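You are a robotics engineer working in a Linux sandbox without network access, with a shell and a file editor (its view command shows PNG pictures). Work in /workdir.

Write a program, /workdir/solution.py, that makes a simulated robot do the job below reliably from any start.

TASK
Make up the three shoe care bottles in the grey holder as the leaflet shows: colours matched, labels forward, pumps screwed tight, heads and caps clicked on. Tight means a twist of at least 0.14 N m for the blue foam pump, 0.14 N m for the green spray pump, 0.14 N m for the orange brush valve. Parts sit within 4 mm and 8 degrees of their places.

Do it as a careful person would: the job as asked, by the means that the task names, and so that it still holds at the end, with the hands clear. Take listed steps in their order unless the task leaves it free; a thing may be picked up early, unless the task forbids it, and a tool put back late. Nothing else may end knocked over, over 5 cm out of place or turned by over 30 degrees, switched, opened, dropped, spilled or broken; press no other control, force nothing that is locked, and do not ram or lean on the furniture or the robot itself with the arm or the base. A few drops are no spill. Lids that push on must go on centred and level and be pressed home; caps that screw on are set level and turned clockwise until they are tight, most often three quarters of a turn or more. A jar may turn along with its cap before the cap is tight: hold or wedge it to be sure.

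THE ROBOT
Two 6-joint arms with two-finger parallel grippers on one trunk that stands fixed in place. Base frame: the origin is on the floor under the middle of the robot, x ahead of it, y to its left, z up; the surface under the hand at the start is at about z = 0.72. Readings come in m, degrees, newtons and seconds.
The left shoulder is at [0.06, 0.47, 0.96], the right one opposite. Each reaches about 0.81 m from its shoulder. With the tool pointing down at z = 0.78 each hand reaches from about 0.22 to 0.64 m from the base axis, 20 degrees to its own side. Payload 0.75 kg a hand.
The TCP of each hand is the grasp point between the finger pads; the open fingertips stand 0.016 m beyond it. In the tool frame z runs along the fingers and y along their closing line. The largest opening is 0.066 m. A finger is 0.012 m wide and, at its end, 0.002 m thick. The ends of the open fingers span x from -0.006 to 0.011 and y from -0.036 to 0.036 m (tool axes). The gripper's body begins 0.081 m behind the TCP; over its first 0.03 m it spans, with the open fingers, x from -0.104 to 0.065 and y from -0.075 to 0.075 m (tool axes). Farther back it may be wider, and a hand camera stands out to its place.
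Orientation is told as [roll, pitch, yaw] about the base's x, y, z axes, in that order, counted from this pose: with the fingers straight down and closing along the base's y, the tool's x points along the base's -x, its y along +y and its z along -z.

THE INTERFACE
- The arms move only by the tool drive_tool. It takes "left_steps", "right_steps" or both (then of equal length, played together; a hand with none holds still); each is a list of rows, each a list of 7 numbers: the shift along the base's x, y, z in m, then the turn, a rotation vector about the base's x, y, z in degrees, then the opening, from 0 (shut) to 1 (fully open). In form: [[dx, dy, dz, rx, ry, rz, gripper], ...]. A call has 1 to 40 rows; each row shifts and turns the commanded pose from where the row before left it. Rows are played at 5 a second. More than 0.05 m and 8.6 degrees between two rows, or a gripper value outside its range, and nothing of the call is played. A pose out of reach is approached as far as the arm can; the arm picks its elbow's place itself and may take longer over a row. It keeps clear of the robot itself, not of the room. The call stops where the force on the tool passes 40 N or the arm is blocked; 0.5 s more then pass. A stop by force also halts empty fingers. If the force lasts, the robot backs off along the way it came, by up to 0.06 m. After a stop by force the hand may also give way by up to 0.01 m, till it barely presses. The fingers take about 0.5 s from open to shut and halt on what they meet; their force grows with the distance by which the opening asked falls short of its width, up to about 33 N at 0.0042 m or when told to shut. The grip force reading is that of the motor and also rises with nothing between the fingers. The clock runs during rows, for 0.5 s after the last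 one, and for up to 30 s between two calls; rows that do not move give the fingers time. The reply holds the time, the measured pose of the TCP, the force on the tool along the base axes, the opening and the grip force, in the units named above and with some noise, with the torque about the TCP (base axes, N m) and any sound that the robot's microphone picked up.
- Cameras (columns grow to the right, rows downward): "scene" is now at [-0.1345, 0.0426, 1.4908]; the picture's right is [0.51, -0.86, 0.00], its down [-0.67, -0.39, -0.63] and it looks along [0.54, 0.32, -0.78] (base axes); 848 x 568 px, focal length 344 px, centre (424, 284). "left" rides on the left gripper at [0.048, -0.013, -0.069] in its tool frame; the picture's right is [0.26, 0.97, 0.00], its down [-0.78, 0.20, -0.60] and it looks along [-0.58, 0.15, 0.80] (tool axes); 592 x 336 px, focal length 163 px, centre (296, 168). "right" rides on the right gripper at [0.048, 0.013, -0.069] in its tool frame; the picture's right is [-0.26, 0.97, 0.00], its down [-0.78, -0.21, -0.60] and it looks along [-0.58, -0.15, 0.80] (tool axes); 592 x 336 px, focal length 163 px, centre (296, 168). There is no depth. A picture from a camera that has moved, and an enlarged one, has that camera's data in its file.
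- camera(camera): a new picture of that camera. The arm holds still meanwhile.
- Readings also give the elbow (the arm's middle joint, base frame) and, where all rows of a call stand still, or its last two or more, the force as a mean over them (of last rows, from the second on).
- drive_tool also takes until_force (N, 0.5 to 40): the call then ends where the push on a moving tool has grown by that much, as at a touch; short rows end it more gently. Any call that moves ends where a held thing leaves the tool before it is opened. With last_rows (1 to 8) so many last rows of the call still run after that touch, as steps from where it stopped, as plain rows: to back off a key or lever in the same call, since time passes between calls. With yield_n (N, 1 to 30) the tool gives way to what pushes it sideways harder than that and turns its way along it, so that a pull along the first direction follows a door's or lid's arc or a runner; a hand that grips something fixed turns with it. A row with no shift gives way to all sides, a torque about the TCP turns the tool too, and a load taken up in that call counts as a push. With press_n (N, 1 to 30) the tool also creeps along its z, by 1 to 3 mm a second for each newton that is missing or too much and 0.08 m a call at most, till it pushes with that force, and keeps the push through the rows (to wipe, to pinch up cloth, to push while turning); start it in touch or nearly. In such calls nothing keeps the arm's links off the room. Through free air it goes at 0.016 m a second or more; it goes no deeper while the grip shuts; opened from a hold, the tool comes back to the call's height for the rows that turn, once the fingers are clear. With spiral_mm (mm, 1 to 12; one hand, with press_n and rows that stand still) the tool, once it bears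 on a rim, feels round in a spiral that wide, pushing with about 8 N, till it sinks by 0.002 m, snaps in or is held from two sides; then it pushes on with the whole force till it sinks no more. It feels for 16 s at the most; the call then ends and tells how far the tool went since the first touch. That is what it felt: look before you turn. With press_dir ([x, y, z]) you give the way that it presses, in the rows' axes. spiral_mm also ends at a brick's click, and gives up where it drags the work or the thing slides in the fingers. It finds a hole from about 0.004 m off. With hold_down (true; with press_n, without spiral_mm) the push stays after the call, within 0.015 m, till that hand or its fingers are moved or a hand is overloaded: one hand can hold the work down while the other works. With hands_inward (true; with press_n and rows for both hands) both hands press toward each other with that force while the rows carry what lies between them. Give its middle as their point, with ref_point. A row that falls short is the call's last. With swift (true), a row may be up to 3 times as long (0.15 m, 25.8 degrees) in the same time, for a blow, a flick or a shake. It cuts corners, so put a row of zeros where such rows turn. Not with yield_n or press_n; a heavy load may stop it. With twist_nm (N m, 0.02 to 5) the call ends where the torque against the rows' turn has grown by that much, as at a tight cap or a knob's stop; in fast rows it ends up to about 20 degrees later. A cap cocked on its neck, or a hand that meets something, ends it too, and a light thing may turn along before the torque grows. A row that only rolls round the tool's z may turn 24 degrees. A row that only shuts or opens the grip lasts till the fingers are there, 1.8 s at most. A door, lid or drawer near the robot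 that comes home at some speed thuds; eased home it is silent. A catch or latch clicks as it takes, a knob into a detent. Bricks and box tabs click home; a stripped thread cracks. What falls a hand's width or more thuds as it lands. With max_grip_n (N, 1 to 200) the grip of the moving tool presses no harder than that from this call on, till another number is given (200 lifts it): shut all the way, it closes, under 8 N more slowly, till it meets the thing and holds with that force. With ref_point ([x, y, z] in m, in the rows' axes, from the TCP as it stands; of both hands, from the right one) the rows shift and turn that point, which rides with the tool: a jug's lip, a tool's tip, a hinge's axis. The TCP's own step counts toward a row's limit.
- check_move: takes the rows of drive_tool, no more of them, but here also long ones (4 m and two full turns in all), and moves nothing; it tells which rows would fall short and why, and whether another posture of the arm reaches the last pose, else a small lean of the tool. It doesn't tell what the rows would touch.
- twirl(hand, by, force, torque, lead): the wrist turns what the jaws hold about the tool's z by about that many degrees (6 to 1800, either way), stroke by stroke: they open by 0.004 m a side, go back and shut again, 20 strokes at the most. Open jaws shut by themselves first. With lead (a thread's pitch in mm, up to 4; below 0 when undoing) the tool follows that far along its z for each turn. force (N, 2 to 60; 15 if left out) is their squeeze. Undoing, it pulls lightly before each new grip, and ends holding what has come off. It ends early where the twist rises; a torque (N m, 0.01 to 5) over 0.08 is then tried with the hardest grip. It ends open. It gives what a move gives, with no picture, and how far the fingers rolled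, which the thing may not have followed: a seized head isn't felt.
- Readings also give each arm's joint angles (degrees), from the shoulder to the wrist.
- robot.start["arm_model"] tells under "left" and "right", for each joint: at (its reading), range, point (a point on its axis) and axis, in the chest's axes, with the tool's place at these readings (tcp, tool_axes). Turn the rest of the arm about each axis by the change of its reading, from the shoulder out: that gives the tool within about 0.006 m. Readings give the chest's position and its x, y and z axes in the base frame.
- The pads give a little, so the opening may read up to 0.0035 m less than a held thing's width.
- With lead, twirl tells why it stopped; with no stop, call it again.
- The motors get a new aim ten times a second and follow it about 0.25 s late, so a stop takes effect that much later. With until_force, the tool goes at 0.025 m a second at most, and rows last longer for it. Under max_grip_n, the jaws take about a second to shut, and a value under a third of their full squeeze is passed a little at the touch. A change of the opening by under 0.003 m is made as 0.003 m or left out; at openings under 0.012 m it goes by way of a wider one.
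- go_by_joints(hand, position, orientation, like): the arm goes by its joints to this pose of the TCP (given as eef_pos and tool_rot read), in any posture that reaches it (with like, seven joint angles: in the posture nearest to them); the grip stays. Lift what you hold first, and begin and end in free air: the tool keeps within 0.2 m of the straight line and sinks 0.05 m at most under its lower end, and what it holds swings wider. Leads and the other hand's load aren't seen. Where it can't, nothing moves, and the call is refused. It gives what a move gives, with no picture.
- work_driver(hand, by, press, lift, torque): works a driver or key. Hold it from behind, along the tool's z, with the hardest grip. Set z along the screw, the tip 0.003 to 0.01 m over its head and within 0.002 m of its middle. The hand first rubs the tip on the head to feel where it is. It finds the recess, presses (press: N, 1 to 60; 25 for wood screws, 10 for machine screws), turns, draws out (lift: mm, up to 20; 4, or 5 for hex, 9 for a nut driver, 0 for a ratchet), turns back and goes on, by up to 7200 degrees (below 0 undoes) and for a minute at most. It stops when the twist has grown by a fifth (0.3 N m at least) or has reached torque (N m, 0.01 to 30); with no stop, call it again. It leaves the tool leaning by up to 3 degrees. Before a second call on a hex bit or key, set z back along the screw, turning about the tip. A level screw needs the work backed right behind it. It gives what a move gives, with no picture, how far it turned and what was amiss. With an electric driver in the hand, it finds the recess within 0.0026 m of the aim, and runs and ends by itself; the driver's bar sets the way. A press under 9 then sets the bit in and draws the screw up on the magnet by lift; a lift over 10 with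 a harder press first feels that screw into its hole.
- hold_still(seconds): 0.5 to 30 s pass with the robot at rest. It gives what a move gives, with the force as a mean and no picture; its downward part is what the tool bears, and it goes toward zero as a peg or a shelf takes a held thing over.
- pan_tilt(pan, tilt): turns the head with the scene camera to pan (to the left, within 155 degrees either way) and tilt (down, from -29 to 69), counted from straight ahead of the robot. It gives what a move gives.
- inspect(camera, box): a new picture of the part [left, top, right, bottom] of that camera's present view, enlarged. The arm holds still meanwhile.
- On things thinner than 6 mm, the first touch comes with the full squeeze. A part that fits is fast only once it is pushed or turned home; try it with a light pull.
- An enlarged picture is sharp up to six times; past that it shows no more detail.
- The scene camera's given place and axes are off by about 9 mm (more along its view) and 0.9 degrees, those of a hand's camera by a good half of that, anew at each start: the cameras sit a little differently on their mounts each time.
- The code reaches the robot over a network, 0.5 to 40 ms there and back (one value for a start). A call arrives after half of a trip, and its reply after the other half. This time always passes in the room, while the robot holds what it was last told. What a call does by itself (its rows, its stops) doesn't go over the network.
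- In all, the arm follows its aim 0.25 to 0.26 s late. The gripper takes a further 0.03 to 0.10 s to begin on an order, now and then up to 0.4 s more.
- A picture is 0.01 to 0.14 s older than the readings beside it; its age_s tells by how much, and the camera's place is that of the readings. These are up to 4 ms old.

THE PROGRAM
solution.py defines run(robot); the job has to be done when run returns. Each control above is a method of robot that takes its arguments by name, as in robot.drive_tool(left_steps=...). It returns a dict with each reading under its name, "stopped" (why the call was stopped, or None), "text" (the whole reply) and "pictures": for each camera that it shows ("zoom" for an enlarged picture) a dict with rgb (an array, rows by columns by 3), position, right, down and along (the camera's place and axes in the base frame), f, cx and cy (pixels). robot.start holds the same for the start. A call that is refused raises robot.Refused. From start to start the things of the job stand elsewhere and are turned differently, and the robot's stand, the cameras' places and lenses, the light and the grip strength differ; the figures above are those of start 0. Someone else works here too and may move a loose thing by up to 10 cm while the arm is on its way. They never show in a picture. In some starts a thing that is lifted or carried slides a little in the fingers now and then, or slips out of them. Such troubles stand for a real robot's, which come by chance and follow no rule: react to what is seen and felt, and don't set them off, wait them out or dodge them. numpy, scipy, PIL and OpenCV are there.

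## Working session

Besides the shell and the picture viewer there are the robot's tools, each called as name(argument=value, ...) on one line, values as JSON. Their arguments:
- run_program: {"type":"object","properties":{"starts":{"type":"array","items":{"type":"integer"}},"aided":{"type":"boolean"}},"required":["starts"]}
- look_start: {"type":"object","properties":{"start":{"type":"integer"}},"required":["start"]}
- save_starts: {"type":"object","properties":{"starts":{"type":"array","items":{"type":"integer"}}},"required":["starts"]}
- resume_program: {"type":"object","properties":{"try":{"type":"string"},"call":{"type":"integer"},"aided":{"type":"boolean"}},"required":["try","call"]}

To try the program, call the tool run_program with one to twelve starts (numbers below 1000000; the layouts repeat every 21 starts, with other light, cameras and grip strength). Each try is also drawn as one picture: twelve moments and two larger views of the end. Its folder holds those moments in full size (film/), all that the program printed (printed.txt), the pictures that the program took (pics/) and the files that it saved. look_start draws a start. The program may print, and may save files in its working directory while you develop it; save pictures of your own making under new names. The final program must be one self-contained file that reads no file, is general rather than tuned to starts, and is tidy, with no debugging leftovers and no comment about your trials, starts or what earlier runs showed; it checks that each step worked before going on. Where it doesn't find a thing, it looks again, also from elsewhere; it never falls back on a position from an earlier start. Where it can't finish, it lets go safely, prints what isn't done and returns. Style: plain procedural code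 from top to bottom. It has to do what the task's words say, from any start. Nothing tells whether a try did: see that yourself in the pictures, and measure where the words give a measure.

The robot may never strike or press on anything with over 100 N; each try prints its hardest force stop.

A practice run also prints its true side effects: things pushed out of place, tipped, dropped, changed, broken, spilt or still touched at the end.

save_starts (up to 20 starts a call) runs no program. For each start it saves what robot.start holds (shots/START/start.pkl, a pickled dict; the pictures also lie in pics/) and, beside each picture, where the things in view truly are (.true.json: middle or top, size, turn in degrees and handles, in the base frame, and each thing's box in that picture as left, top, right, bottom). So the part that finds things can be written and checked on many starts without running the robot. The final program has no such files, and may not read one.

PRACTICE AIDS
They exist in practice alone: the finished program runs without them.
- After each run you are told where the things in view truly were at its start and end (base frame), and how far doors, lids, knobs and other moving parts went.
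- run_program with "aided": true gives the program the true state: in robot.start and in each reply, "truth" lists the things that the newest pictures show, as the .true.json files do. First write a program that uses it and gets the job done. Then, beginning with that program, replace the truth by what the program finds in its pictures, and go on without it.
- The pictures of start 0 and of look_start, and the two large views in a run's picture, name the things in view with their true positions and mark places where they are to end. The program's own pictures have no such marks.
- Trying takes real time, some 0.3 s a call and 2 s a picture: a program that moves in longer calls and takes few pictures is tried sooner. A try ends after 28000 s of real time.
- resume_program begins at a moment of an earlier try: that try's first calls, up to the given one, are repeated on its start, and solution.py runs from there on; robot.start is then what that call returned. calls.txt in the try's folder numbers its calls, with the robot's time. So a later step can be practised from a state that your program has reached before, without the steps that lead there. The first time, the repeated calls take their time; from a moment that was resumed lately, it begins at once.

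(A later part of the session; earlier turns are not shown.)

View /workdir/v/a.png

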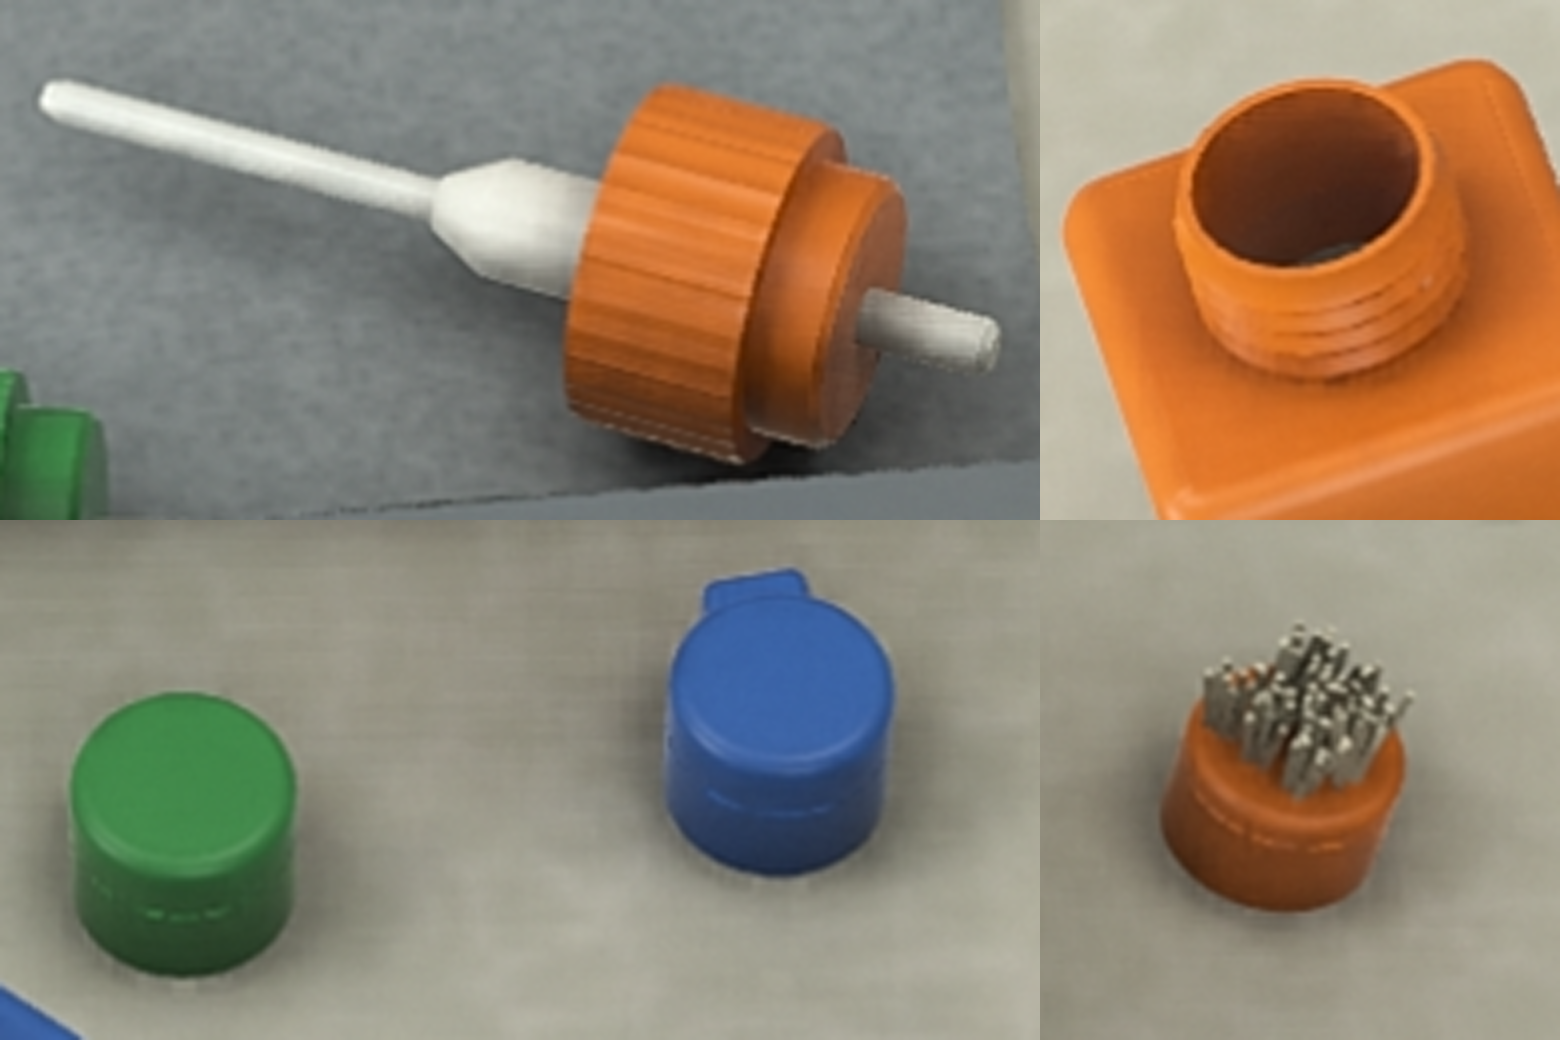

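View /workdir/v/b.png

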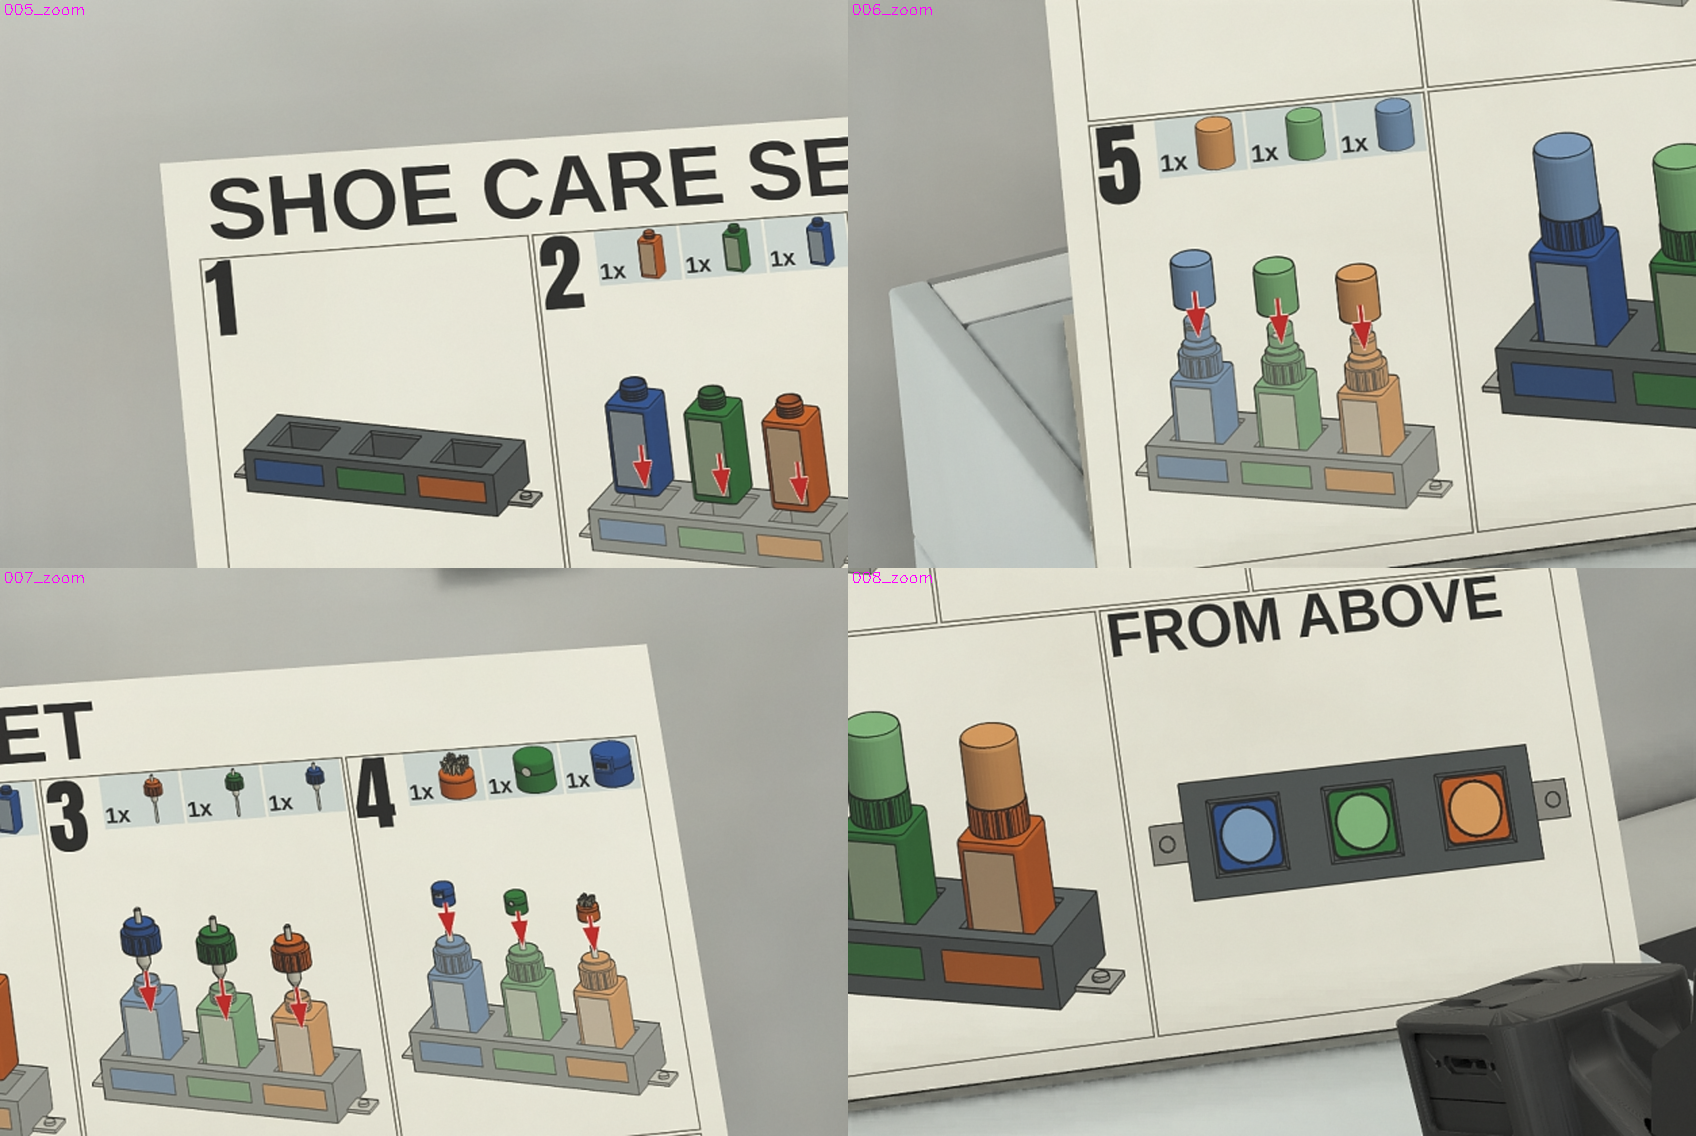

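```bash
cd /workdir; python3 - <<'E'
import pickle,numpy as np,cv2,sys
from xlib import *
import json
pj=json.load(open('runs/003_start1/pics/011_zoom.json')); pj={k:np.array(v) for k,v in pj.items()}
def ray(p,u,v): return p['along']+(u-p['cx'])/p['f']*p['right']+(v-p['cy'])/p['f']*p['down']
def bp(p,u,v,z): d=ray(p,u,v); return p['position']+d*(z-p['position'][2])/d[2]
np.set_printoptions(precision=4,suppress=True)
print('cap',bp(pj,786,281,.76),'head',bp(pj,476,464,.738),bp(pj,625,437,.738))
print('bottom',bp(pj,97,421,.72),bp(pj,692,373,.72))
for z in (.75,.755):
  print(z,[bp(pj,*a,z) for a in ((84,213),(670,171),(696,314),(84,361))])
  print('  pockets',[bp(pj,*a,z) for a in ((125,233),(250,224),(253,320),(128,331),(320,219),(443,211),(452,306),(327,317),(513,205),(636,196),(651,291),(525,300))])
  print('  inner',[bp(pj,*a,z-.002) for a in ((131,239),(244,232),(247,319),(135,329))])
pj=json.load(open('runs/003_start1/pics/013_zoom.json')); pj={k:np.array(v) for k,v in pj.items()}
print('plate',bp(pj,463,152,.723),bp(pj,570,568,.723))
for z in (.79,.8,.81):
  print(z,[bp(pj,*a,z) for a in ((507,29),(620,21),(760,463),(633,474),(581,87),(624,231),(672,388))])
print('foot',bp(pj,484,150,.723))
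st,log=pickle.load(open('runs/005_start9/log.pkl','rb'))
cv2.imwrite('v/a.png',np.vstack([np.hstack([log[i][2]['rgb'] for i in (3,6)])])[...,::-1])
cv2.imwrite('v/b.png',np.vstack([np.hstack([log[i+k][2]['rgb'] for k in range(3)]) for i in (7,10,37)])[...,::-1])
E
```

```text
cap [ 0.4256 -0.1846  0.76  ] head [ 0.3682 -0.0623  0.738 ] [ 0.3753 -0.1182  0.738 ]
bottom [0.4118 0.078  0.72  ] [ 0.4145 -0.1505  0.72  ]
0.75 [array([0.4898, 0.0798, 0.75  ]), array([ 0.4914, -0.1509,  0.75  ]), array([ 0.4205, -0.1505,  0.75  ]), array([0.4184, 0.0795, 0.75  ])]
  pockets [array([0.4784, 0.0639, 0.75  ]), array([0.4787, 0.0155, 0.75  ]), array([0.4321, 0.0162, 0.75  ]), array([0.431 , 0.0631, 0.75  ]), array([ 0.4789, -0.0117,  0.75  ]), array([ 0.4787, -0.0597,  0.75  ]), array([ 0.4322, -0.0591,  0.75  ]), array([ 0.4311, -0.0117,  0.75  ]), array([ 0.4794, -0.0872,  0.75  ]), array([ 0.4798, -0.1357,  0.75  ]), array([ 0.4328, -0.1351,  0.75  ]), array([ 0.4326, -0.0869,  0.75  ])]
  inner [array([0.4768, 0.0618, 0.748 ]), array([0.4765, 0.018 , 0.748 ]), array([0.4342, 0.0185, 0.748 ]), array([0.4332, 0.0607, 0.748 ])]
0.755 [array([0.4857, 0.0792, 0.755 ]), array([ 0.4872, -0.1499,  0.755 ]), array([ 0.4168, -0.1495,  0.755 ]), array([0.4148, 0.0789, 0.755 ])]
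  pockets [array([0.4743, 0.0634, 0.755 ]), array([0.4746, 0.0154, 0.755 ]), array([0.4283, 0.016 , 0.755 ]), array([0.4272, 0.0626, 0.755 ]), array([ 0.4748, -0.0117,  0.755 ]), array([ 0.4747, -0.0594,  0.755 ]), array([ 0.4284, -0.0588,  0.755 ]), array([ 0.4273, -0.0117,  0.755 ]), array([ 0.4753, -0.0867,  0.755 ]), array([ 0.4757, -0.1349,  0.755 ]), array([ 0.429 , -0.1342,  0.755 ]), array([ 0.4289, -0.0864,  0.755 ])]
  inner [array([0.4728, 0.0613, 0.753 ]), array([0.4725, 0.0179, 0.753 ]), array([0.4305, 0.0183, 0.753 ]), array([0.4294, 0.0602, 0.753 ])]
plate [ 0.4759 -0.2308  0.723 ] [ 0.286  -0.2321  0.723 ]
0.79 [array([ 0.4815, -0.2396,  0.79  ]), array([ 0.4818, -0.2835,  0.79  ]), array([ 0.2836, -0.2842,  0.79  ]), array([ 0.2831, -0.241 ,  0.79  ]), array([ 0.4505, -0.2613,  0.79  ]), array([ 0.3827, -0.2616,  0.79  ]), array([ 0.3154, -0.2623,  0.79  ])]
0.8 [array([ 0.4728, -0.2363,  0.8   ]), array([ 0.4731, -0.2796,  0.8   ]), array([ 0.2778, -0.2802,  0.8   ]), array([ 0.2773, -0.2377,  0.8   ]), array([ 0.4423, -0.2576,  0.8   ]), array([ 0.3755, -0.2579,  0.8   ]), array([ 0.3092, -0.2586,  0.8   ])]
0.81 [array([ 0.4642, -0.2329,  0.81  ]), array([ 0.4645, -0.2756,  0.81  ]), array([ 0.272 , -0.2762,  0.81  ]), array([ 0.2714, -0.2343,  0.81  ]), array([ 0.434, -0.254,  0.81 ]), array([ 0.3682, -0.2543,  0.81  ]), array([ 0.3029, -0.255 ,  0.81  ])]
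foot [ 0.4762 -0.2394  0.723 ]
```

View /workdir/v/a.png

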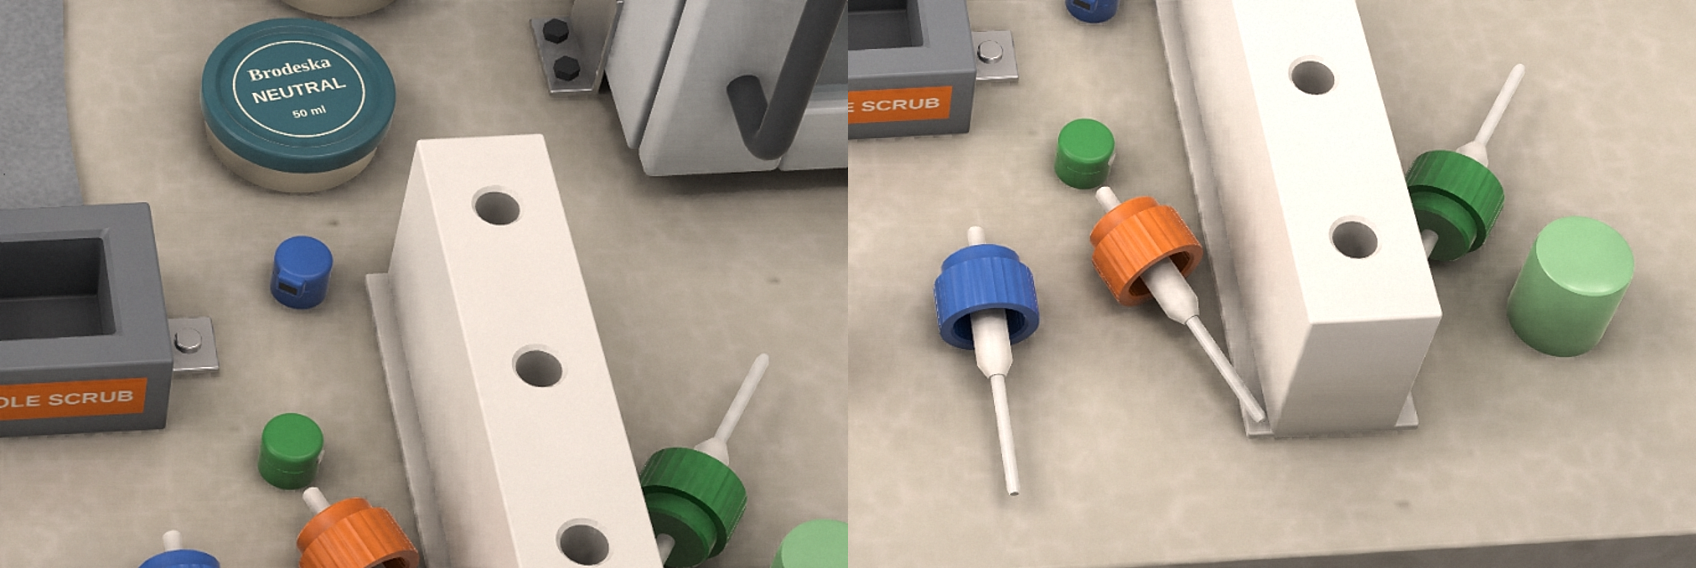

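View /workdir/v/b.png

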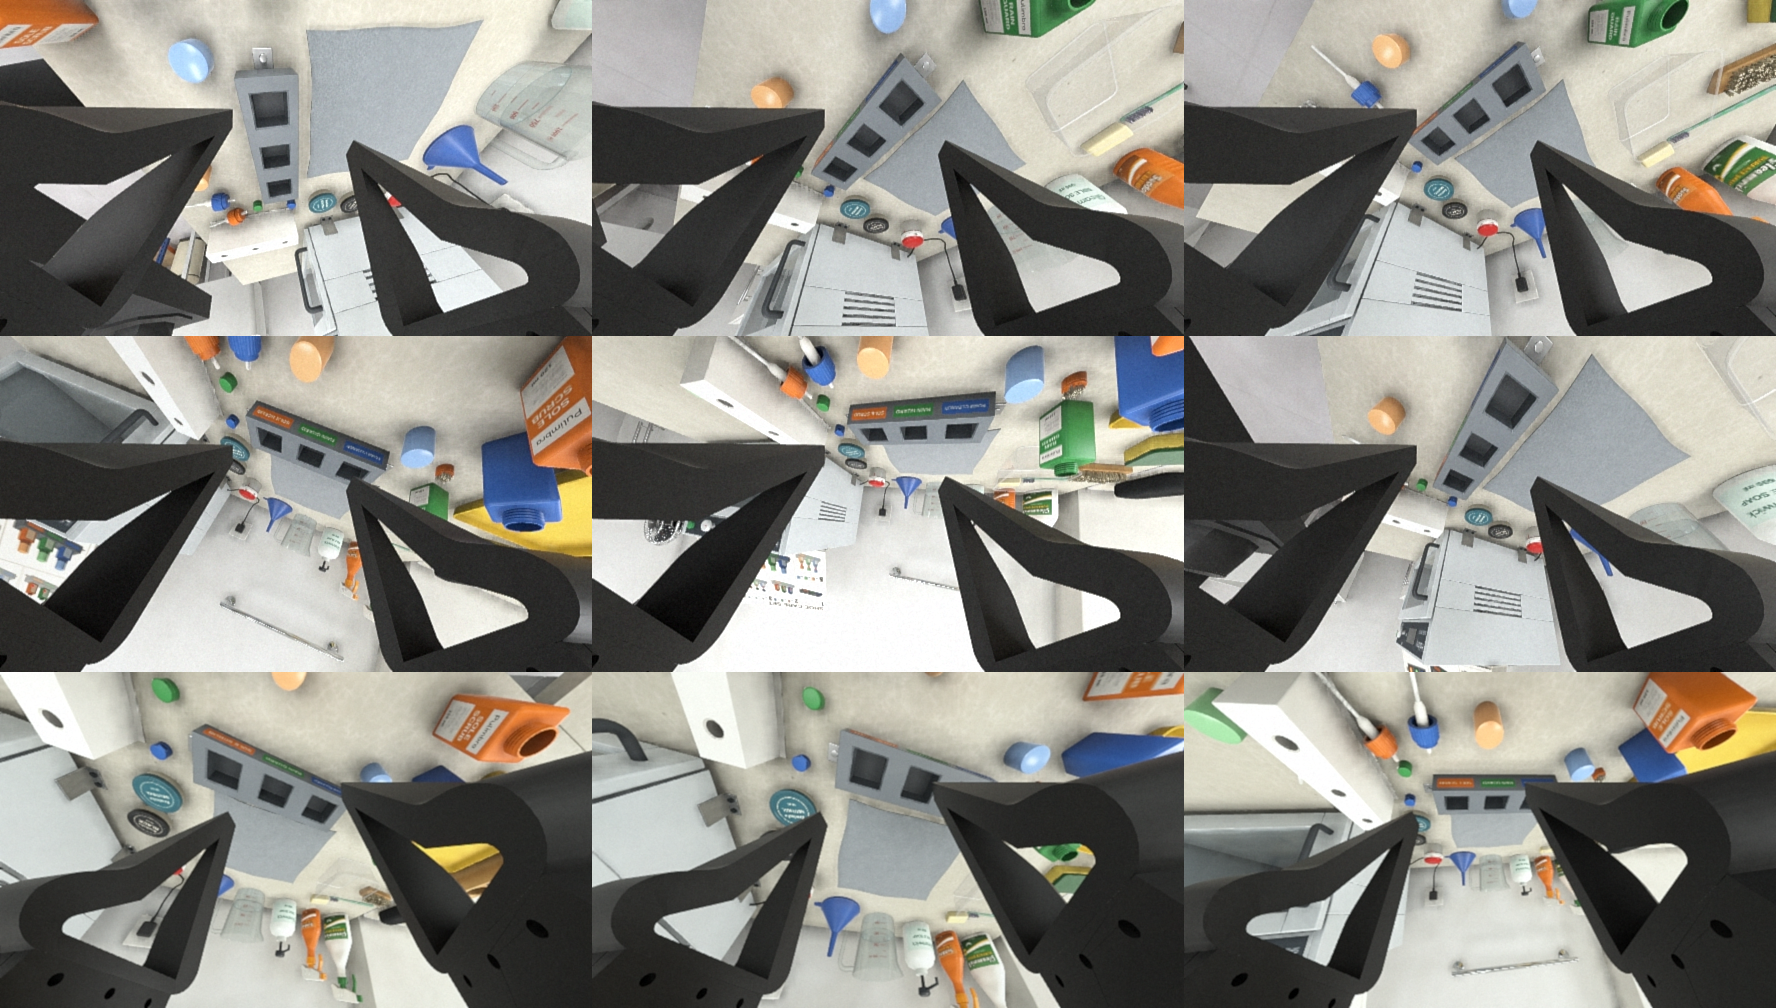

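```bash
mkdir -p /workdir/src; cd /workdir; cat > src/a_base.py <<'E'
"""Makes up the three shoe care bottles in the grey holder, in the leaflet's order."""
import itertools
from types import SimpleNamespace as Record

import cv2
import numpy as np
from scipy.spatial import ConvexHull

MM = 0.001
DEG = np.pi / 180
UP = np.array([0.0, 0.0, 1.0])
TABLE_Z = 0.72
COLOURS = ("blue", "green", "orange")


# ---------------------------------------------------------------- poses

def unit(v):
    return v / np.maximum(np.linalg.norm(v, axis=-1, keepdims=True), 1e-12)


def turn(vector):
    """Rotation matrix of a rotation vector."""
    return cv2.Rodrigues(np.asarray(vector, float))[0]


def turn_vector(matrix):
    return cv2.Rodrigues(np.ascontiguousarray(matrix, float))[0].ravel()


def about(axis, angles):
    """Rotation matrices about the x (0), y (1) or z (2) axis."""
    angles = np.asarray(angles, float)
    i, j = (axis + 1) % 3, (axis + 2) % 3
    matrix = np.zeros(angles.shape + (3, 3))
    matrix[..., axis, axis] = 1
    matrix[..., i, i] = matrix[..., j, j] = np.cos(angles)
    matrix[..., j, i] = np.sin(angles)
    matrix[..., i, j] = -np.sin(angles)
    return matrix


def frame(position=(0, 0, 0), axes=np.eye(3)):
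    """A pose, or a stack of poses, as 4 x 4 matrices."""
    position, axes = np.asarray(position, float), np.asarray(axes, float)
    pose = np.zeros(np.broadcast_shapes(position.shape[:-1], axes.shape[:-2]) + (4, 4))
    pose[..., :3, :3], pose[..., :3, 3], pose[..., 3, 3] = axes, position, 1
    return pose


def inverse(pose):
    axes = np.swapaxes(pose[..., :3, :3], -1, -2)
    return frame(-(axes @ pose[..., :3, 3:])[..., 0], axes)


def carry(pose, points):
    """Points given in a pose's own axes, in the axes in which the pose is given."""
    points = np.asarray(points, float)
    if points.ndim == 1:
        return pose[..., :3, :3] @ points + pose[..., :3, 3]
    return points @ np.swapaxes(pose[..., :3, :3], -1, -2) + pose[..., None, :3, 3]


def motion(twist, pivot):
    """The motion that turns about the pivot by twist[3:] and shifts it by twist[:3]."""
    axes = turn(twist[3:])
    return frame(pivot + twist[:3] - axes @ pivot, axes)


def twist_between(start, end):
    return np.r_[end[:3, 3] - start[:3, 3], turn_vector(end[:3, :3] @ start[:3, :3].T)]


def shifted(pose, shift):
    return frame(pose[..., :3, 3] + shift, pose[..., :3, :3])


def angle_between(a, b):
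    return np.arccos(np.clip(np.sum(unit(a) * unit(b), axis=-1), -1, 1))


def swing(a, b):
    """The least rotation that takes direction a to direction b."""
    return turn(unit(np.cross(a, b) + [1e-9, 0, 0]) * angle_between(a, b))


def heading(direction):
    return np.arctan2(direction[..., 1], direction[..., 0])


def wrap(angle):
    return (angle + np.pi) % (2 * np.pi) - np.pi

E
cat > src/b_shapes.py <<'E'

# ---------------------------------------------------------------- shapes
# A shape is a few convex solids and flat marks. Its tone tells how each shows in a picture.
# Sizes are in mm; z runs up a part's axis, and labels face -x.

D = dict(  #DBG
    bw=21.0, bround=3.5, bh=87.0, btop=102.0, nr=13.3, nin=11.0, lw=17.0, l0=12.0, l1=76.0,  #DBG
    cr=17.4, ch=18.5, sr=14.4, sh=26.5, stem=41.5, stemr=3.0, bodyr=6.5, body=13.0, cone=20.0, tube=62.5,  #DBG
    hr=10.5, hh=18.0, brush=12.5, capr=17.2, caph=40.0, capb=1.5, hb=1.2,  #DBG
    HL=116.0, HW=36.0, HH=38.0, pitch=75.0, pk=22.0, pz=36.0, LW=31.5, L0=10.0, L1=29.0,  #DBG
    RL=100.0, RW=22.0, RH=75.0, hole=7.5, hpitch=68.0, holez=74.0,  #DBG
    fx0=-3.0, fx1=8.0, fz=16.0, ft=2.0, fs0=0.3, fs1=0.3, fst=0.3, fin=0.0,  #DBG
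)  #DBG


def ring(z, radius, count=40):
    angles = np.arange(count) * 2 * np.pi / count
    return np.c_[radius * np.cos(angles), radius * np.sin(angles), np.full(count, z)]


def solid(points, tone=None, coarse=None):
    points = np.asarray(points, float) * MM
    hull = ConvexHull(points if coarse is None else np.asarray(coarse, float) * MM)
    middle = (points.max(0) + points.min(0)) / 2
    return Record(points=points, tone=tone, planes=np.unique(hull.equations.round(6), axis=0),
                  middle=middle, radius=np.linalg.norm(points - middle, axis=1).max())


def drum(z0, z1, radius, tone=None, bevel=0.4, radius0=None):
    """A cylinder or cone round the z axis, with its upper rim bevelled."""
    radius0 = radius0 or radius
    rings = [ring(z0, radius0), ring(z1 - bevel, radius), ring(z1, radius - bevel)]
    return solid(np.vstack(rings), tone, np.vstack([ring(z0, radius0, 16), ring(z1, radius, 16)]))


def block(low, high, tone=None, rounding=0.0):
    low, high = np.array(low, float), np.array(high, float)
    signs = np.array(list(itertools.product((-1, 1), repeat=3)))
    corners = (low + high) / 2 + signs * (high - low) / 2
    if not rounding:
        return solid(np.vstack([corners + (corners[::-1] - corners) * (np.arange(3) == axis) * part
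                                for axis in range(3) for part in (0, 0.2, 0.4)]), tone, corners)
    octant = unit(np.array([v for v in itertools.product((0, 0.5, 1), repeat=3) if max(v) == 1]))
    points = np.vstack([corner + sign * rounding * (octant - 1) for corner, sign in zip(corners, signs)])
    cut = np.vstack([corners - signs * 0.6 * rounding * (np.arange(3) == axis) for axis in range(2)])
    return solid(points, tone, cut)


def mark(points, normal, tone):
    return Record(points=np.asarray(points, float) * MM, normal=np.array(normal, float), tone=tone)


def panel(x, y0, y1, z0, z1, tone):
    return mark([(x, y0, z0), (x, y1, z0), (x, y1, z1), (x, y0, z1)], (-1, 0, 0), tone)


def shape_of(kind, colour=None):
    marks = []
    if kind == "bottle":
        solids = [block((-D['bw'], -D['bw'], 0), (D['bw'], D['bw'], D['bh']), colour, D['bround']), drum(D['bh'], D['btop'], D['nr'], colour)]
        marks = [mark(ring(D['btop'], D['nin']), UP, "dark")]
    elif kind == "pump":
        solids = [drum(0, D['ch'], D['cr'], colour, 0.8), drum(D['ch'], D['sh'], D['sr'], colour, 0.8), drum(D['sh'], D['stem'], D['stemr'], "white"),
                  drum(-D['body'], 0, D['bodyr'], "white"), drum(-D['cone'], -D['body'], D['bodyr'], "white", 0.1, 3.0), drum(-D['tube'], -D['cone'], 2.2, "white")]
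    elif kind == "head" and colour == "orange":
        solids = [drum(0, D['brush'], D['hr'], colour, D['hb']), drum(D['brush'], 22, 9)]
    elif kind == "head":
        solids = [drum(0, D['hh'], D['hr'], colour, D['hb'])]
    elif kind == "cap":
        solids = [drum(0, D['caph'], D['capr'], colour, D['capb'])]
    elif kind == "holder":
        solids = [block((-D['HW'], -D['HL'], 0), (D['HW'], D['HL'], D['HH']), "dark", 1.0), block((-12, -135, 0), (12, 135, 7))]
        for name, y in zip(COLOURS, (D['pitch'], 0, -D['pitch'])):
            marks.append(panel(-D['HW'], y - D['LW'], y + D['LW'], D['L0'], D['L1'], name))
            marks.append(mark([(a * D['pk'], y + b * D['pk'], D['pz']) for a, b in ((1, 1), (1, -1), (-1, -1), (-1, 1))], UP, "dark"))
    else:
        solids = [block((-D['RL'], -D['RW'], 0), (D['RL'], D['RW'], D['RH'])), block((-D['RL'], -30, 0), (D['RL'], 30, 3))]
        marks = [mark(ring(D['holez'], D['hole']) + (x, 0, 0), UP, "dark") for x in (-D['hpitch'], 0, D['hpitch'])]
        marks.append(mark([(a * D['RL'], b * D['RW'], D['RH']) for a, b in ((1, 1), (1, -1), (-1, -1), (-1, 1))], UP, "light"))
    return solids, marks


def thing(kind, colour=None, pose=None, solids=None):
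    solids, marks = shape_of(kind, colour) if solids is None else (solids, [])
    return Record(kind=kind, colour=colour, name=f"{colour} {kind}" if colour else kind,
                  solids=solids, marks=marks, pose=pose, fitted=False)


def finger_shape(width, margin=0.0):
    """Both fingers in the tool's axes: the tapered ends, which can be fitted, and the rest."""
    solids = []
    for side in (-1, 1):
        def section(z, low, high, thick):
            return [(x, side * (width / MM / 2 + y), z)
                    for x in (low - margin, high + margin) for y in (D['fin'] - margin, thick + margin)]
        end = section(D['fz'] + margin, D['fx0'], D['fx1'], D['ft'])
        waist = section(D['fz'] - 36, D['fx0'] - 36 * D['fs0'], D['fx1'] + 36 * D['fs1'], D['ft'] + 36 * D['fst'])
        knuckle = section(-44, -25, 31, 21) + section(-61, -27, 33, 21)
        solids += [solid(end + waist, None if margin else "dark"), solid(waist + knuckle)]
    return solids

E
cat > src/c_vision.py <<'E'

# ---------------------------------------------------------------- pictures and fitting

TONES = COLOURS + ("dark", "light", "white")
LEAST_STEP = np.array([0.07, 0.07, 0.07, 0.10, 0.08, 0.08])


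def tone_maps(rgb):
    """For each tone, how strongly each pixel shows it, with the colour cast taken out."""
    image = cv2.GaussianBlur(rgb.astype(np.float32) / 255, (0, 0), 0.7)
    sample = image[::4, ::4].reshape(-1, 3)
    top, low = sample.max(1), sample.min(1)
    greys = sample[(top > 0.25) & (top < 0.97) & (top - low < 0.25 * top)]
    if len(greys) > 200:
        cast = np.median(greys / greys.mean(1, keepdims=True), axis=0) / (1.025, 1.01, 0.965)
        image = image / cast.astype(np.float32)
    red, green, blue = cv2.split(image)
    top = np.maximum(np.maximum(red, green), blue) + 0.06
    least = np.minimum(np.minimum(red, green), blue)
    light = np.log((red + green + blue) / 3 + 0.06)
    maps = [np.minimum(blue - green, 0.67 * (blue - red)) / top,
            np.minimum(green - red, green - blue) / top,
            np.minimum(red - green, 2 * (green - blue) + 0.3 * (red - green)) / top]
    return [np.maximum(m, 0) for m in maps] + [-light, light, np.log(least + 0.1)]


def make_view(picture, pose=None):
    """A picture with its camera's pose: x to the right, y down, z along the view."""
    if pose is None:
        u, _, vt = np.linalg.svd(np.c_[picture["right"], picture["down"], picture["along"]])
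        pose = frame(picture["position"], u @ vt)
    rgb = np.asarray(picture["rgb"])
    return Record(pose=pose, f=picture["f"], centre=np.array([picture["cx"], picture["cy"]]) - 0.5,
                  size=np.array(rgb.shape[1::-1]), maps=tone_maps(rgb), rgb=rgb, screens=[])


def project(view, points):
    local = carry(inverse(view.pose), points)
    depth = local[..., 2]
    return view.centre + view.f * local[..., :2] / np.maximum(depth, 1e-3)[..., None], depth


def rays(view, pixels):
    """Directions through the pixels, one unit long along the view."""
    flat = (np.asarray(pixels, float) - view.centre) / view.f
    return np.concatenate([flat, np.ones(flat.shape[:-1] + (1,))], -1) @ view.pose[:3, :3].T


def on_level(view, pixels, z):
    ray = rays(view, pixels)
    return view.pose[:3, 3] + ray * ((z - view.pose[2, 3]) / np.minimum(ray[..., 2], -1e-6))[..., None]


def in_picture(view, pixels, border=2):
    return np.all((pixels >= border) & (pixels < view.size - border), axis=-1)


def read_map(image, pixels):
    flat = pixels.reshape(-1, 2).astype(np.float32)
    padded = np.zeros((-(-len(flat) // 1024) * 1024 or 1024, 2), np.float32)
    padded[:len(flat)] = flat
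    values = cv2.remap(image, padded.reshape(-1, 1024, 2), None, cv2.INTER_LINEAR, borderMode=cv2.BORDER_REPLICATE)
    return values.ravel()[:len(flat)].reshape(pixels.shape[:-1])


def ray_depths(origin, directions, body, piece):
    """Where each ray enters a solid; infinity if it misses."""
    into = inverse(body.pose)
    start, local = carry(into, origin), directions @ into[:3, :3].T
    depths = np.full(len(local), np.inf)
    offset = piece.middle - start
    near = np.flatnonzero(np.sum(np.cross(unit(local), offset) ** 2, axis=1) < piece.radius ** 2)
    if len(near):
        rate = local[near] @ piece.planes[:, :3].T
        cross = -(piece.planes[:, :3] @ start + piece.planes[:, 3]) / np.where(rate == 0, 1e-12, rate)
        enter = np.where(rate < 0, cross, -np.inf).max(1)
        leave = np.where(rate >= 0, cross, np.inf).min(1)
        hit = (enter < leave) & (leave > 0)
        depths[near[hit]] = enter[hit]
    return depths


def outline(view, points, count):
    """Samples round the outline of a convex set of points: places, pixels, outward normals."""
    pixels, depth = project(view, points)
    keep = depth > 0.012
    points, pixels, depth = points[keep], pixels[keep], depth[keep]
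    if len(points) < 3 or np.any(pixels.max(0) < 0) or np.any(pixels.min(0) > view.size):
        return None
    a = cv2.convexHull(pixels.astype(np.float32), returnPoints=False).ravel()
    b = np.roll(a, -1)
    sides = pixels[b] - pixels[a]
    lengths = np.linalg.norm(sides, axis=1) + 1e-9
    ends = np.cumsum(lengths)
    step = np.clip(ends[-1] / count, 2.0, 12.0)
    along = np.arange(step / 2, ends[-1], step)
    k = np.searchsorted(ends, along)
    part = 1 - (ends[k] - along) / lengths[k]
    a, b = a[k], b[k]
    share = part * depth[a] / (part * depth[a] + (1 - part) * depth[b])
    places = points[a] + share[:, None] * (points[b] - points[a])
    normals = sides[k][:, ::-1] * (1, -1) / lengths[k, None]
    spots = pixels[a] + part[:, None] * sides[k]
    keep = in_picture(view, spots, 4)
    return (places[keep], spots[keep], normals[keep]) if keep.any() else None


def visible_edges(view, bodies, others):
    """The bodies' edges that should show in the view, given everything that can hide them."""
    eye = view.pose[:3, 3]
    found, pieces = [], []
    for index, body in enumerate(bodies):
        facing = [m for m in body.marks
                  if unit(carry(inverse(body.pose), eye) - m.points.mean(0)) @ m.normal > 0.2]
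        for piece in [s for s in body.solids if s.tone] + facing:
            samples = outline(view, carry(body.pose, piece.points), 70)
            if samples is not None:
                tags = (index, TONES.index(piece.tone), len(pieces), hasattr(piece, "normal"))
                found.append(np.c_[samples[0], samples[1], samples[2], np.tile(tags, (len(samples[0]), 1))])
                pieces.append(piece)
    table = np.vstack(found) if found else np.zeros((0, 11))
    owner, tone, source, flat = table[:, 7:].T.astype(int)
    pixels, normals = table[:, 3:5], table[:, 5:7]
    depth = np.tile(project(view, table[:, :3])[1], 2)
    probes = rays(view, np.vstack([pixels + 2.5 * normals, pixels - 1.5 * normals]))
    hidden = np.zeros(len(probes), bool)
    behind, behind_tone = np.full(len(probes), np.inf), np.full(len(probes), -1)
    numbers = {id(piece): k for k, piece in enumerate(pieces)}
    for body in bodies + [b for b in others + view.screens if all(b is not c for c in bodies)]:
        own_mark = np.tile((flat == 1) & np.array([b is body for b in bodies])[owner], 2)
        for piece in body.solids:
            hits = ray_depths(eye, probes, body, piece)
            hits[(np.tile(source, 2) == numbers.get(id(piece), -1)) | own_mark] = np.inf
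            hidden |= hits < depth - 0.3 * MM
            nearer = hits < behind
            behind[nearer], behind_tone[nearer] = hits[nearer], TONES.index(piece.tone) if piece.tone else -1
    count = len(table)
    keep = ~hidden[:count] & ~hidden[count:] & (behind_tone[:count] != tone)
    return Record(places=table[keep, :3], normals=normals[keep], owner=owner[keep], tone=tone[keep])


def edge_steps(view, tone, inner, outer):
    """How well the pairs of pixels look like the two sides of an edge of each tone, from 0 up."""
    steps = np.zeros(inner.shape[:-1], np.float32)
    for k in np.unique(tone):
        inside, outside = read_map(view.maps[k], inner[tone == k]), read_map(view.maps[k], outer[tone == k])
        step = (inside - outside) / LEAST_STEP[k]
        steps[tone == k] = step * (outside < 0.8 * inside) if k < len(COLOURS) else step
    return np.maximum(steps, 0)


def match_edges(view, pixels, normals, tone, reach):
    """For each expected edge, how far along its normal the picture shows it (nan: not at all)."""
    reach = np.maximum(reach, 2.5)[:, None]
    offsets = np.linspace(-1, 1, 33) * reach
    gap = np.maximum(1.25, reach / 10)
    line = pixels[:, None] + offsets[..., None] * normals[:, None]
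    across, along = (gap * normals)[:, None], (normals[:, ::-1] * (1, -1))[:, None]
    steps = sum(edge_steps(view, tone, line - across + s * along, line + across + s * along) for s in (-0.7, 0.7)) / 2
    before, here, after = steps[:, :-2], steps[:, 1:-1], steps[:, 2:]
    peaks = (here >= before) & (here > after) & (here > 0.5) & in_picture(view, line[:, 1:-1])
    merit = peaks * np.minimum(here, 3) ** 0.7 * np.exp(-(offsets[:, 1:-1] / reach) ** 2)
    rows, best = np.arange(len(pixels)), merit.argmax(1)
    a, b, c = before[rows, best], here[rows, best], after[rows, best]
    found = offsets[rows, best + 1] + (a - c) / np.minimum(a - 2 * b + c, -1e-6) * reach[:, 0] / 32
    return np.where(merit[rows, best] > 0, found, np.nan)


def mover(members, pivot, shift_mm, turn_deg, axes=np.eye(3)):
    """Views or bodies that may move as one, and how far along and about each axis they are likely to."""
    both = np.kron(np.eye(2), axes)
    sigma = np.r_[np.broadcast_to(shift_mm, 3) * MM, np.broadcast_to(turn_deg, 3) * DEG] + 1e-6
    return Record(members=members, pivot=np.array(pivot, float), twist=np.zeros(6), spread=both * sigma ** 2 @ both.T)


def edge_residuals(view, bodies, others, reach_mm):
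    edges = visible_edges(view, bodies, others)
    edges.pixels, edges.depth = project(view, edges.places)
    edges.scale = view.f * MM / np.maximum(edges.depth, 0.05)
    edges.miss = match_edges(view, edges.pixels, edges.normals, edges.tone, reach_mm * edges.scale)
    return edges


def fit(views, bodies, others, movers, reaches=(6, 3, 1.5, 1.0)):
    """Moves the movers till the bodies' edges lie on those in the views.

    Returns, per body, how many edge samples should show and how many do, and the movers' covariance.
    """
    members = {id(m): m for mv in movers for m in mv.members}
    starts = {key: m.pose for key, m in members.items()}
    prior = np.zeros((6 * len(movers),) * 2)
    for k, mv in enumerate(movers):
        prior[6 * k:6 * k + 6, 6 * k:6 * k + 6] = np.linalg.inv(mv.spread)
    twist, normal = np.zeros(len(prior)), prior
    for reach in reaches:
        rows, misses, noise, gate = [], [], [], []
        for view in views:
            edges = edge_residuals(view, bodies, others, reach)
            seen = ~np.isnan(edges.miss)
            flat = np.sum(edges.normals * (edges.pixels - view.centre), axis=1) / view.f
            pull = np.c_[edges.normals, -flat] @ view.pose[:3, :3].T * (view.f / edges.depth)[:, None]
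            jacobian = np.zeros((len(pull), len(prior)))
            for k, mv in enumerate(movers):
                moves = np.array([any(b is m for m in mv.members) for b in bodies], float)[edges.owner]
                moves -= any(view is m for m in mv.members)
                lever = edges.places - mv.pivot - mv.twist[:3]
                jacobian[:, 6 * k:6 * k + 6] = np.c_[pull, np.cross(lever, pull)] * moves[:, None]
            rows.append(jacobian[seen])
            misses.append(edges.miss[seen])
            noise.append((np.hypot(1.0, 0.5 * edges.scale) * np.where(edges.tone < 3, 1, 1.6))[seen])
            gate.append(np.maximum(0.7, 0.3 * reach * edges.scale)[seen])
        rows, misses, noise, gate = map(np.concatenate, (rows, misses, noise, gate))
        step = np.zeros(len(prior))
        for widen in (3, 2, 1.4, 1, 1):
            weight = 1 / (1 + ((misses - rows @ step) / (gate * widen)) ** 2) ** 2 / np.maximum(noise, gate) ** 2
            normal = prior + rows.T * weight @ rows
            step = np.linalg.solve(normal, rows.T * weight @ misses - prior @ twist)
        twist += step
        for key, member in members.items():
            member.pose = starts[key]
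        for k, mv in enumerate(movers):
            mv.twist = twist[6 * k:6 * k + 6]
            for member in mv.members:
                member.pose = motion(mv.twist, mv.pivot) @ member.pose
    expected, agreed = np.zeros(len(bodies)), np.zeros(len(bodies))
    for view in views:
        edges = edge_residuals(view, bodies, others, 1.5)
        good = np.abs(np.nan_to_num(edges.miss, nan=99)) < np.maximum(1.2, 0.6 * edges.scale)
        expected += np.bincount(edges.owner, minlength=len(bodies))
        agreed += np.bincount(edges.owner[good], minlength=len(bodies))
    return Record(expected=expected, agreed=agreed, share=agreed / np.maximum(expected, 1), spread=np.linalg.inv(normal))


def best_motion(view, bodies, others, motions, blur):
    """Scores each of the motions by how well the moved bodies' edges lie on the picture's."""
    edges = visible_edges(view, bodies, others)
    if not len(edges.places):
        return np.zeros(len(motions))
    pick = slice(None, None, len(edges.places) // 400 + 1)
    pixels = project(view, carry(motions, edges.places[pick]))[0].swapaxes(0, 1)
    across = blur * edges.normals[pick, None]
    steps = edge_steps(view, edges.tone[pick], pixels - across, pixels + across)
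    return np.mean(np.minimum(steps, np.where(edges.tone[pick] < 3, 3, 2)[:, None]) * in_picture(view, pixels), axis=0)

E
cat > dev.py <<'E'
import glob,pickle,sys,time,json
import numpy as np
np.set_printoptions(precision=4,suppress=True,linewidth=170)
exec(''.join(open(f).read() for f in sorted(glob.glob('/workdir/src/*.py'))))
def truth_things(truth):
    out={}
    for t in truth:
        n=t['name']; c=[k for k in COLOURS if k in n]
        if not c: continue
        kind='bottle' if 'bottle' in n else 'cap' if 'cap' in n else 'head' if ('head' in n or 'button' in n) else 'pump' if ('pump' in n or 'valve' in n) else None
        if kind is None or 'size' not in t: continue
        if kind=='bottle' and t['size'][2]>0.11: continue
        b=thing(kind,c[0]); b.truth=t
        b.pose=frame(np.array(t['centre'])-UP*t['size'][2]/2,about(2,t['yaw']*DEG))
        out[b.name]=b
    return out
def overlay(view,bodies,others=[],k=1,reach=1.5):
    im=cv2.resize(view.rgb,None,fx=k,fy=k,interpolation=cv2.INTER_CUBIC)[...,::-1].copy()
    e=edge_residuals(view,bodies,others,reach)
    for p,m,s in zip(e.pixels,e.miss,e.scale):
        col=(255,0,255) if np.isnan(m) else (0,255,255) if abs(m)<max(1.2,.6*s) else (0,0,255)
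        x,y=np.round((p+.5)*k-.5).astype(int); im[max(y,0):y+1+(k>1),max(x,0):x+1+(k>1)]=col
    return im
def grid(ims,cols,path='/workdir/v/a.png'):
    h=max(i.shape[0] for i in ims); w=max(i.shape[1] for i in ims); o=[]
    for i in ims:
        c=np.zeros((h,w,3),'uint8'); c[:i.shape[0],:i.shape[1]]=i; o.append(c)
    while len(o)%cols: o.append(np.zeros_like(o[0]))
    cv2.imwrite(path,np.vstack([np.hstack(o[i:i+cols]) for i in range(0,len(o),cols)]))
def tw(t): return np.r_[t[:3]/MM,t[3:]/DEG].round(2)
E
cat > cal1.py <<'E'
from dev import *
def load_scene(s,guess=None):
    st,log=pickle.load(open(f'runs/005_start{s}/log.pkl','rb'))
    T=truth_things(st['truth']); parts=[b for b in T.values() if b.kind!='pump']
    views=[make_view(l[2]) for l in log[1:7]]
    base=make_view(log[0][2]); p0=base.pose
    c=np.array([0.42,0,0.74])
    M=np.array([frame((x,y,0)) for x in np.arange(-.04,.04,.002) for y in np.arange(-.04,.04,.002)])
    sc=best_motion(base,parts,[],M,1.5); m=M[sc.argmax()]
    for v in views+[base]: v.pose=inverse(m)@v.pose
    r=fit(views,parts,[],[mover(views+[base],p0[:3,3],12,1.2)],(6,4,3,1.5,1))
    r=fit(views,parts,[],[mover([b],b.pose[:3,3],(.3,.3,0),(0,0,.5)) for b in parts]+[mover(views+[base],base.pose[:3,3],8,1)],(2,1.5,1,1))
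    print(s,'cam',tw(twist_between(p0,base.pose)),r.share.round(2))
    lid=[t for t in st['truth'] if t['name']=='neutral polish lid'][0]['centre']
    H=thing('holder',pose=frame((lid[0]-0.1,lid[1]+0.17,.72))); K=thing('rack',pose=frame((lid[0]-0.17,lid[1]-0.05,.72)))
    for b in (H,K):
        M=np.array([motion(np.array([x,y,0,0,0,a*DEG]),b.pose[:3,3]) for x in np.arange(-.05,.05,.003) for y in np.arange(-.05,.05,.003) for a in (-6,-3,0,3,6)])
        sc=best_motion(base,[b],[],M,1.5); b.pose=M[sc.argmax()]@b.pose
    r=fit(views,[H,K],parts,[mover([b],b.pose[:3,3],(5,5,0),(0,0,3)) for b in (H,K)],(6,4,3,1.5,1))
    print(H.pose[:3,3],heading(H.pose[:3,0])/DEG,K.pose[:3,3],heading(K.pose[:3,0])/DEG,r.share)
    return Record(st=st,log=log,views=views,parts=parts,H=H,K=K,base=base)
if __name__=='__main__':
    for s in (1,3,9,22):
        t=time.time(); S=load_scene(s); print(time.time()-t)
    grid([overlay(v,S.parts+[S.H,S.K]) for v in (S.views[0],S.views[2],S.views[4],S.views[5])],2)
E
python3 cal1.py
```

```text
1 cam [ 9.68  0.1  -0.4   1.15 -0.5   0.11] [0.51 0.57 0.56 0.82 1.   0.99 0.91 1.   1.  ]
[ 0.4692 -0.0202  0.72  ] -0.25301555452324775 [ 0.3957 -0.2456  0.72  ] 0.2530674708120712 [0.5807 0.9737]
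1.198803186416626
3 cam [-7.45  2.66 -2.49  0.08  0.51  0.68] [0.6  0.47 0.54 0.87 0.75 1.   1.   1.   1.  ]
[ 0.52   -0.0202  0.72  ] 0.10280240543372544 [ 0.445  -0.2452  0.72  ] -0.10187122342319 [0.6429 1.    ]
1.0184392929077148
9 cam [ 2.5  -5.69  3.13  0.63  1.22 -0.46] [0.44 0.4  0.41 0.88 0.98 0.93 1.   1.   0.9 ]
[ 0.4693 -0.02    0.72  ] -0.29046587549596886 [ 0.3952 -0.2452  0.72  ] 0.12988140193141967 [0.64   0.9914]
0.9350731372833252
22 cam [ 8.57 -4.71 17.65 -0.53  0.3   0.79] [0.45 0.59 0.6  0.82 1.   0.94 0.97 1.   1.  ]
[ 0.469 -0.02   0.72 ] -0.17701728652594967 [ 0.3959 -0.2456  0.72  ] 0.275230134542185 [0.5386 0.9761]
0.8985927104949951
```

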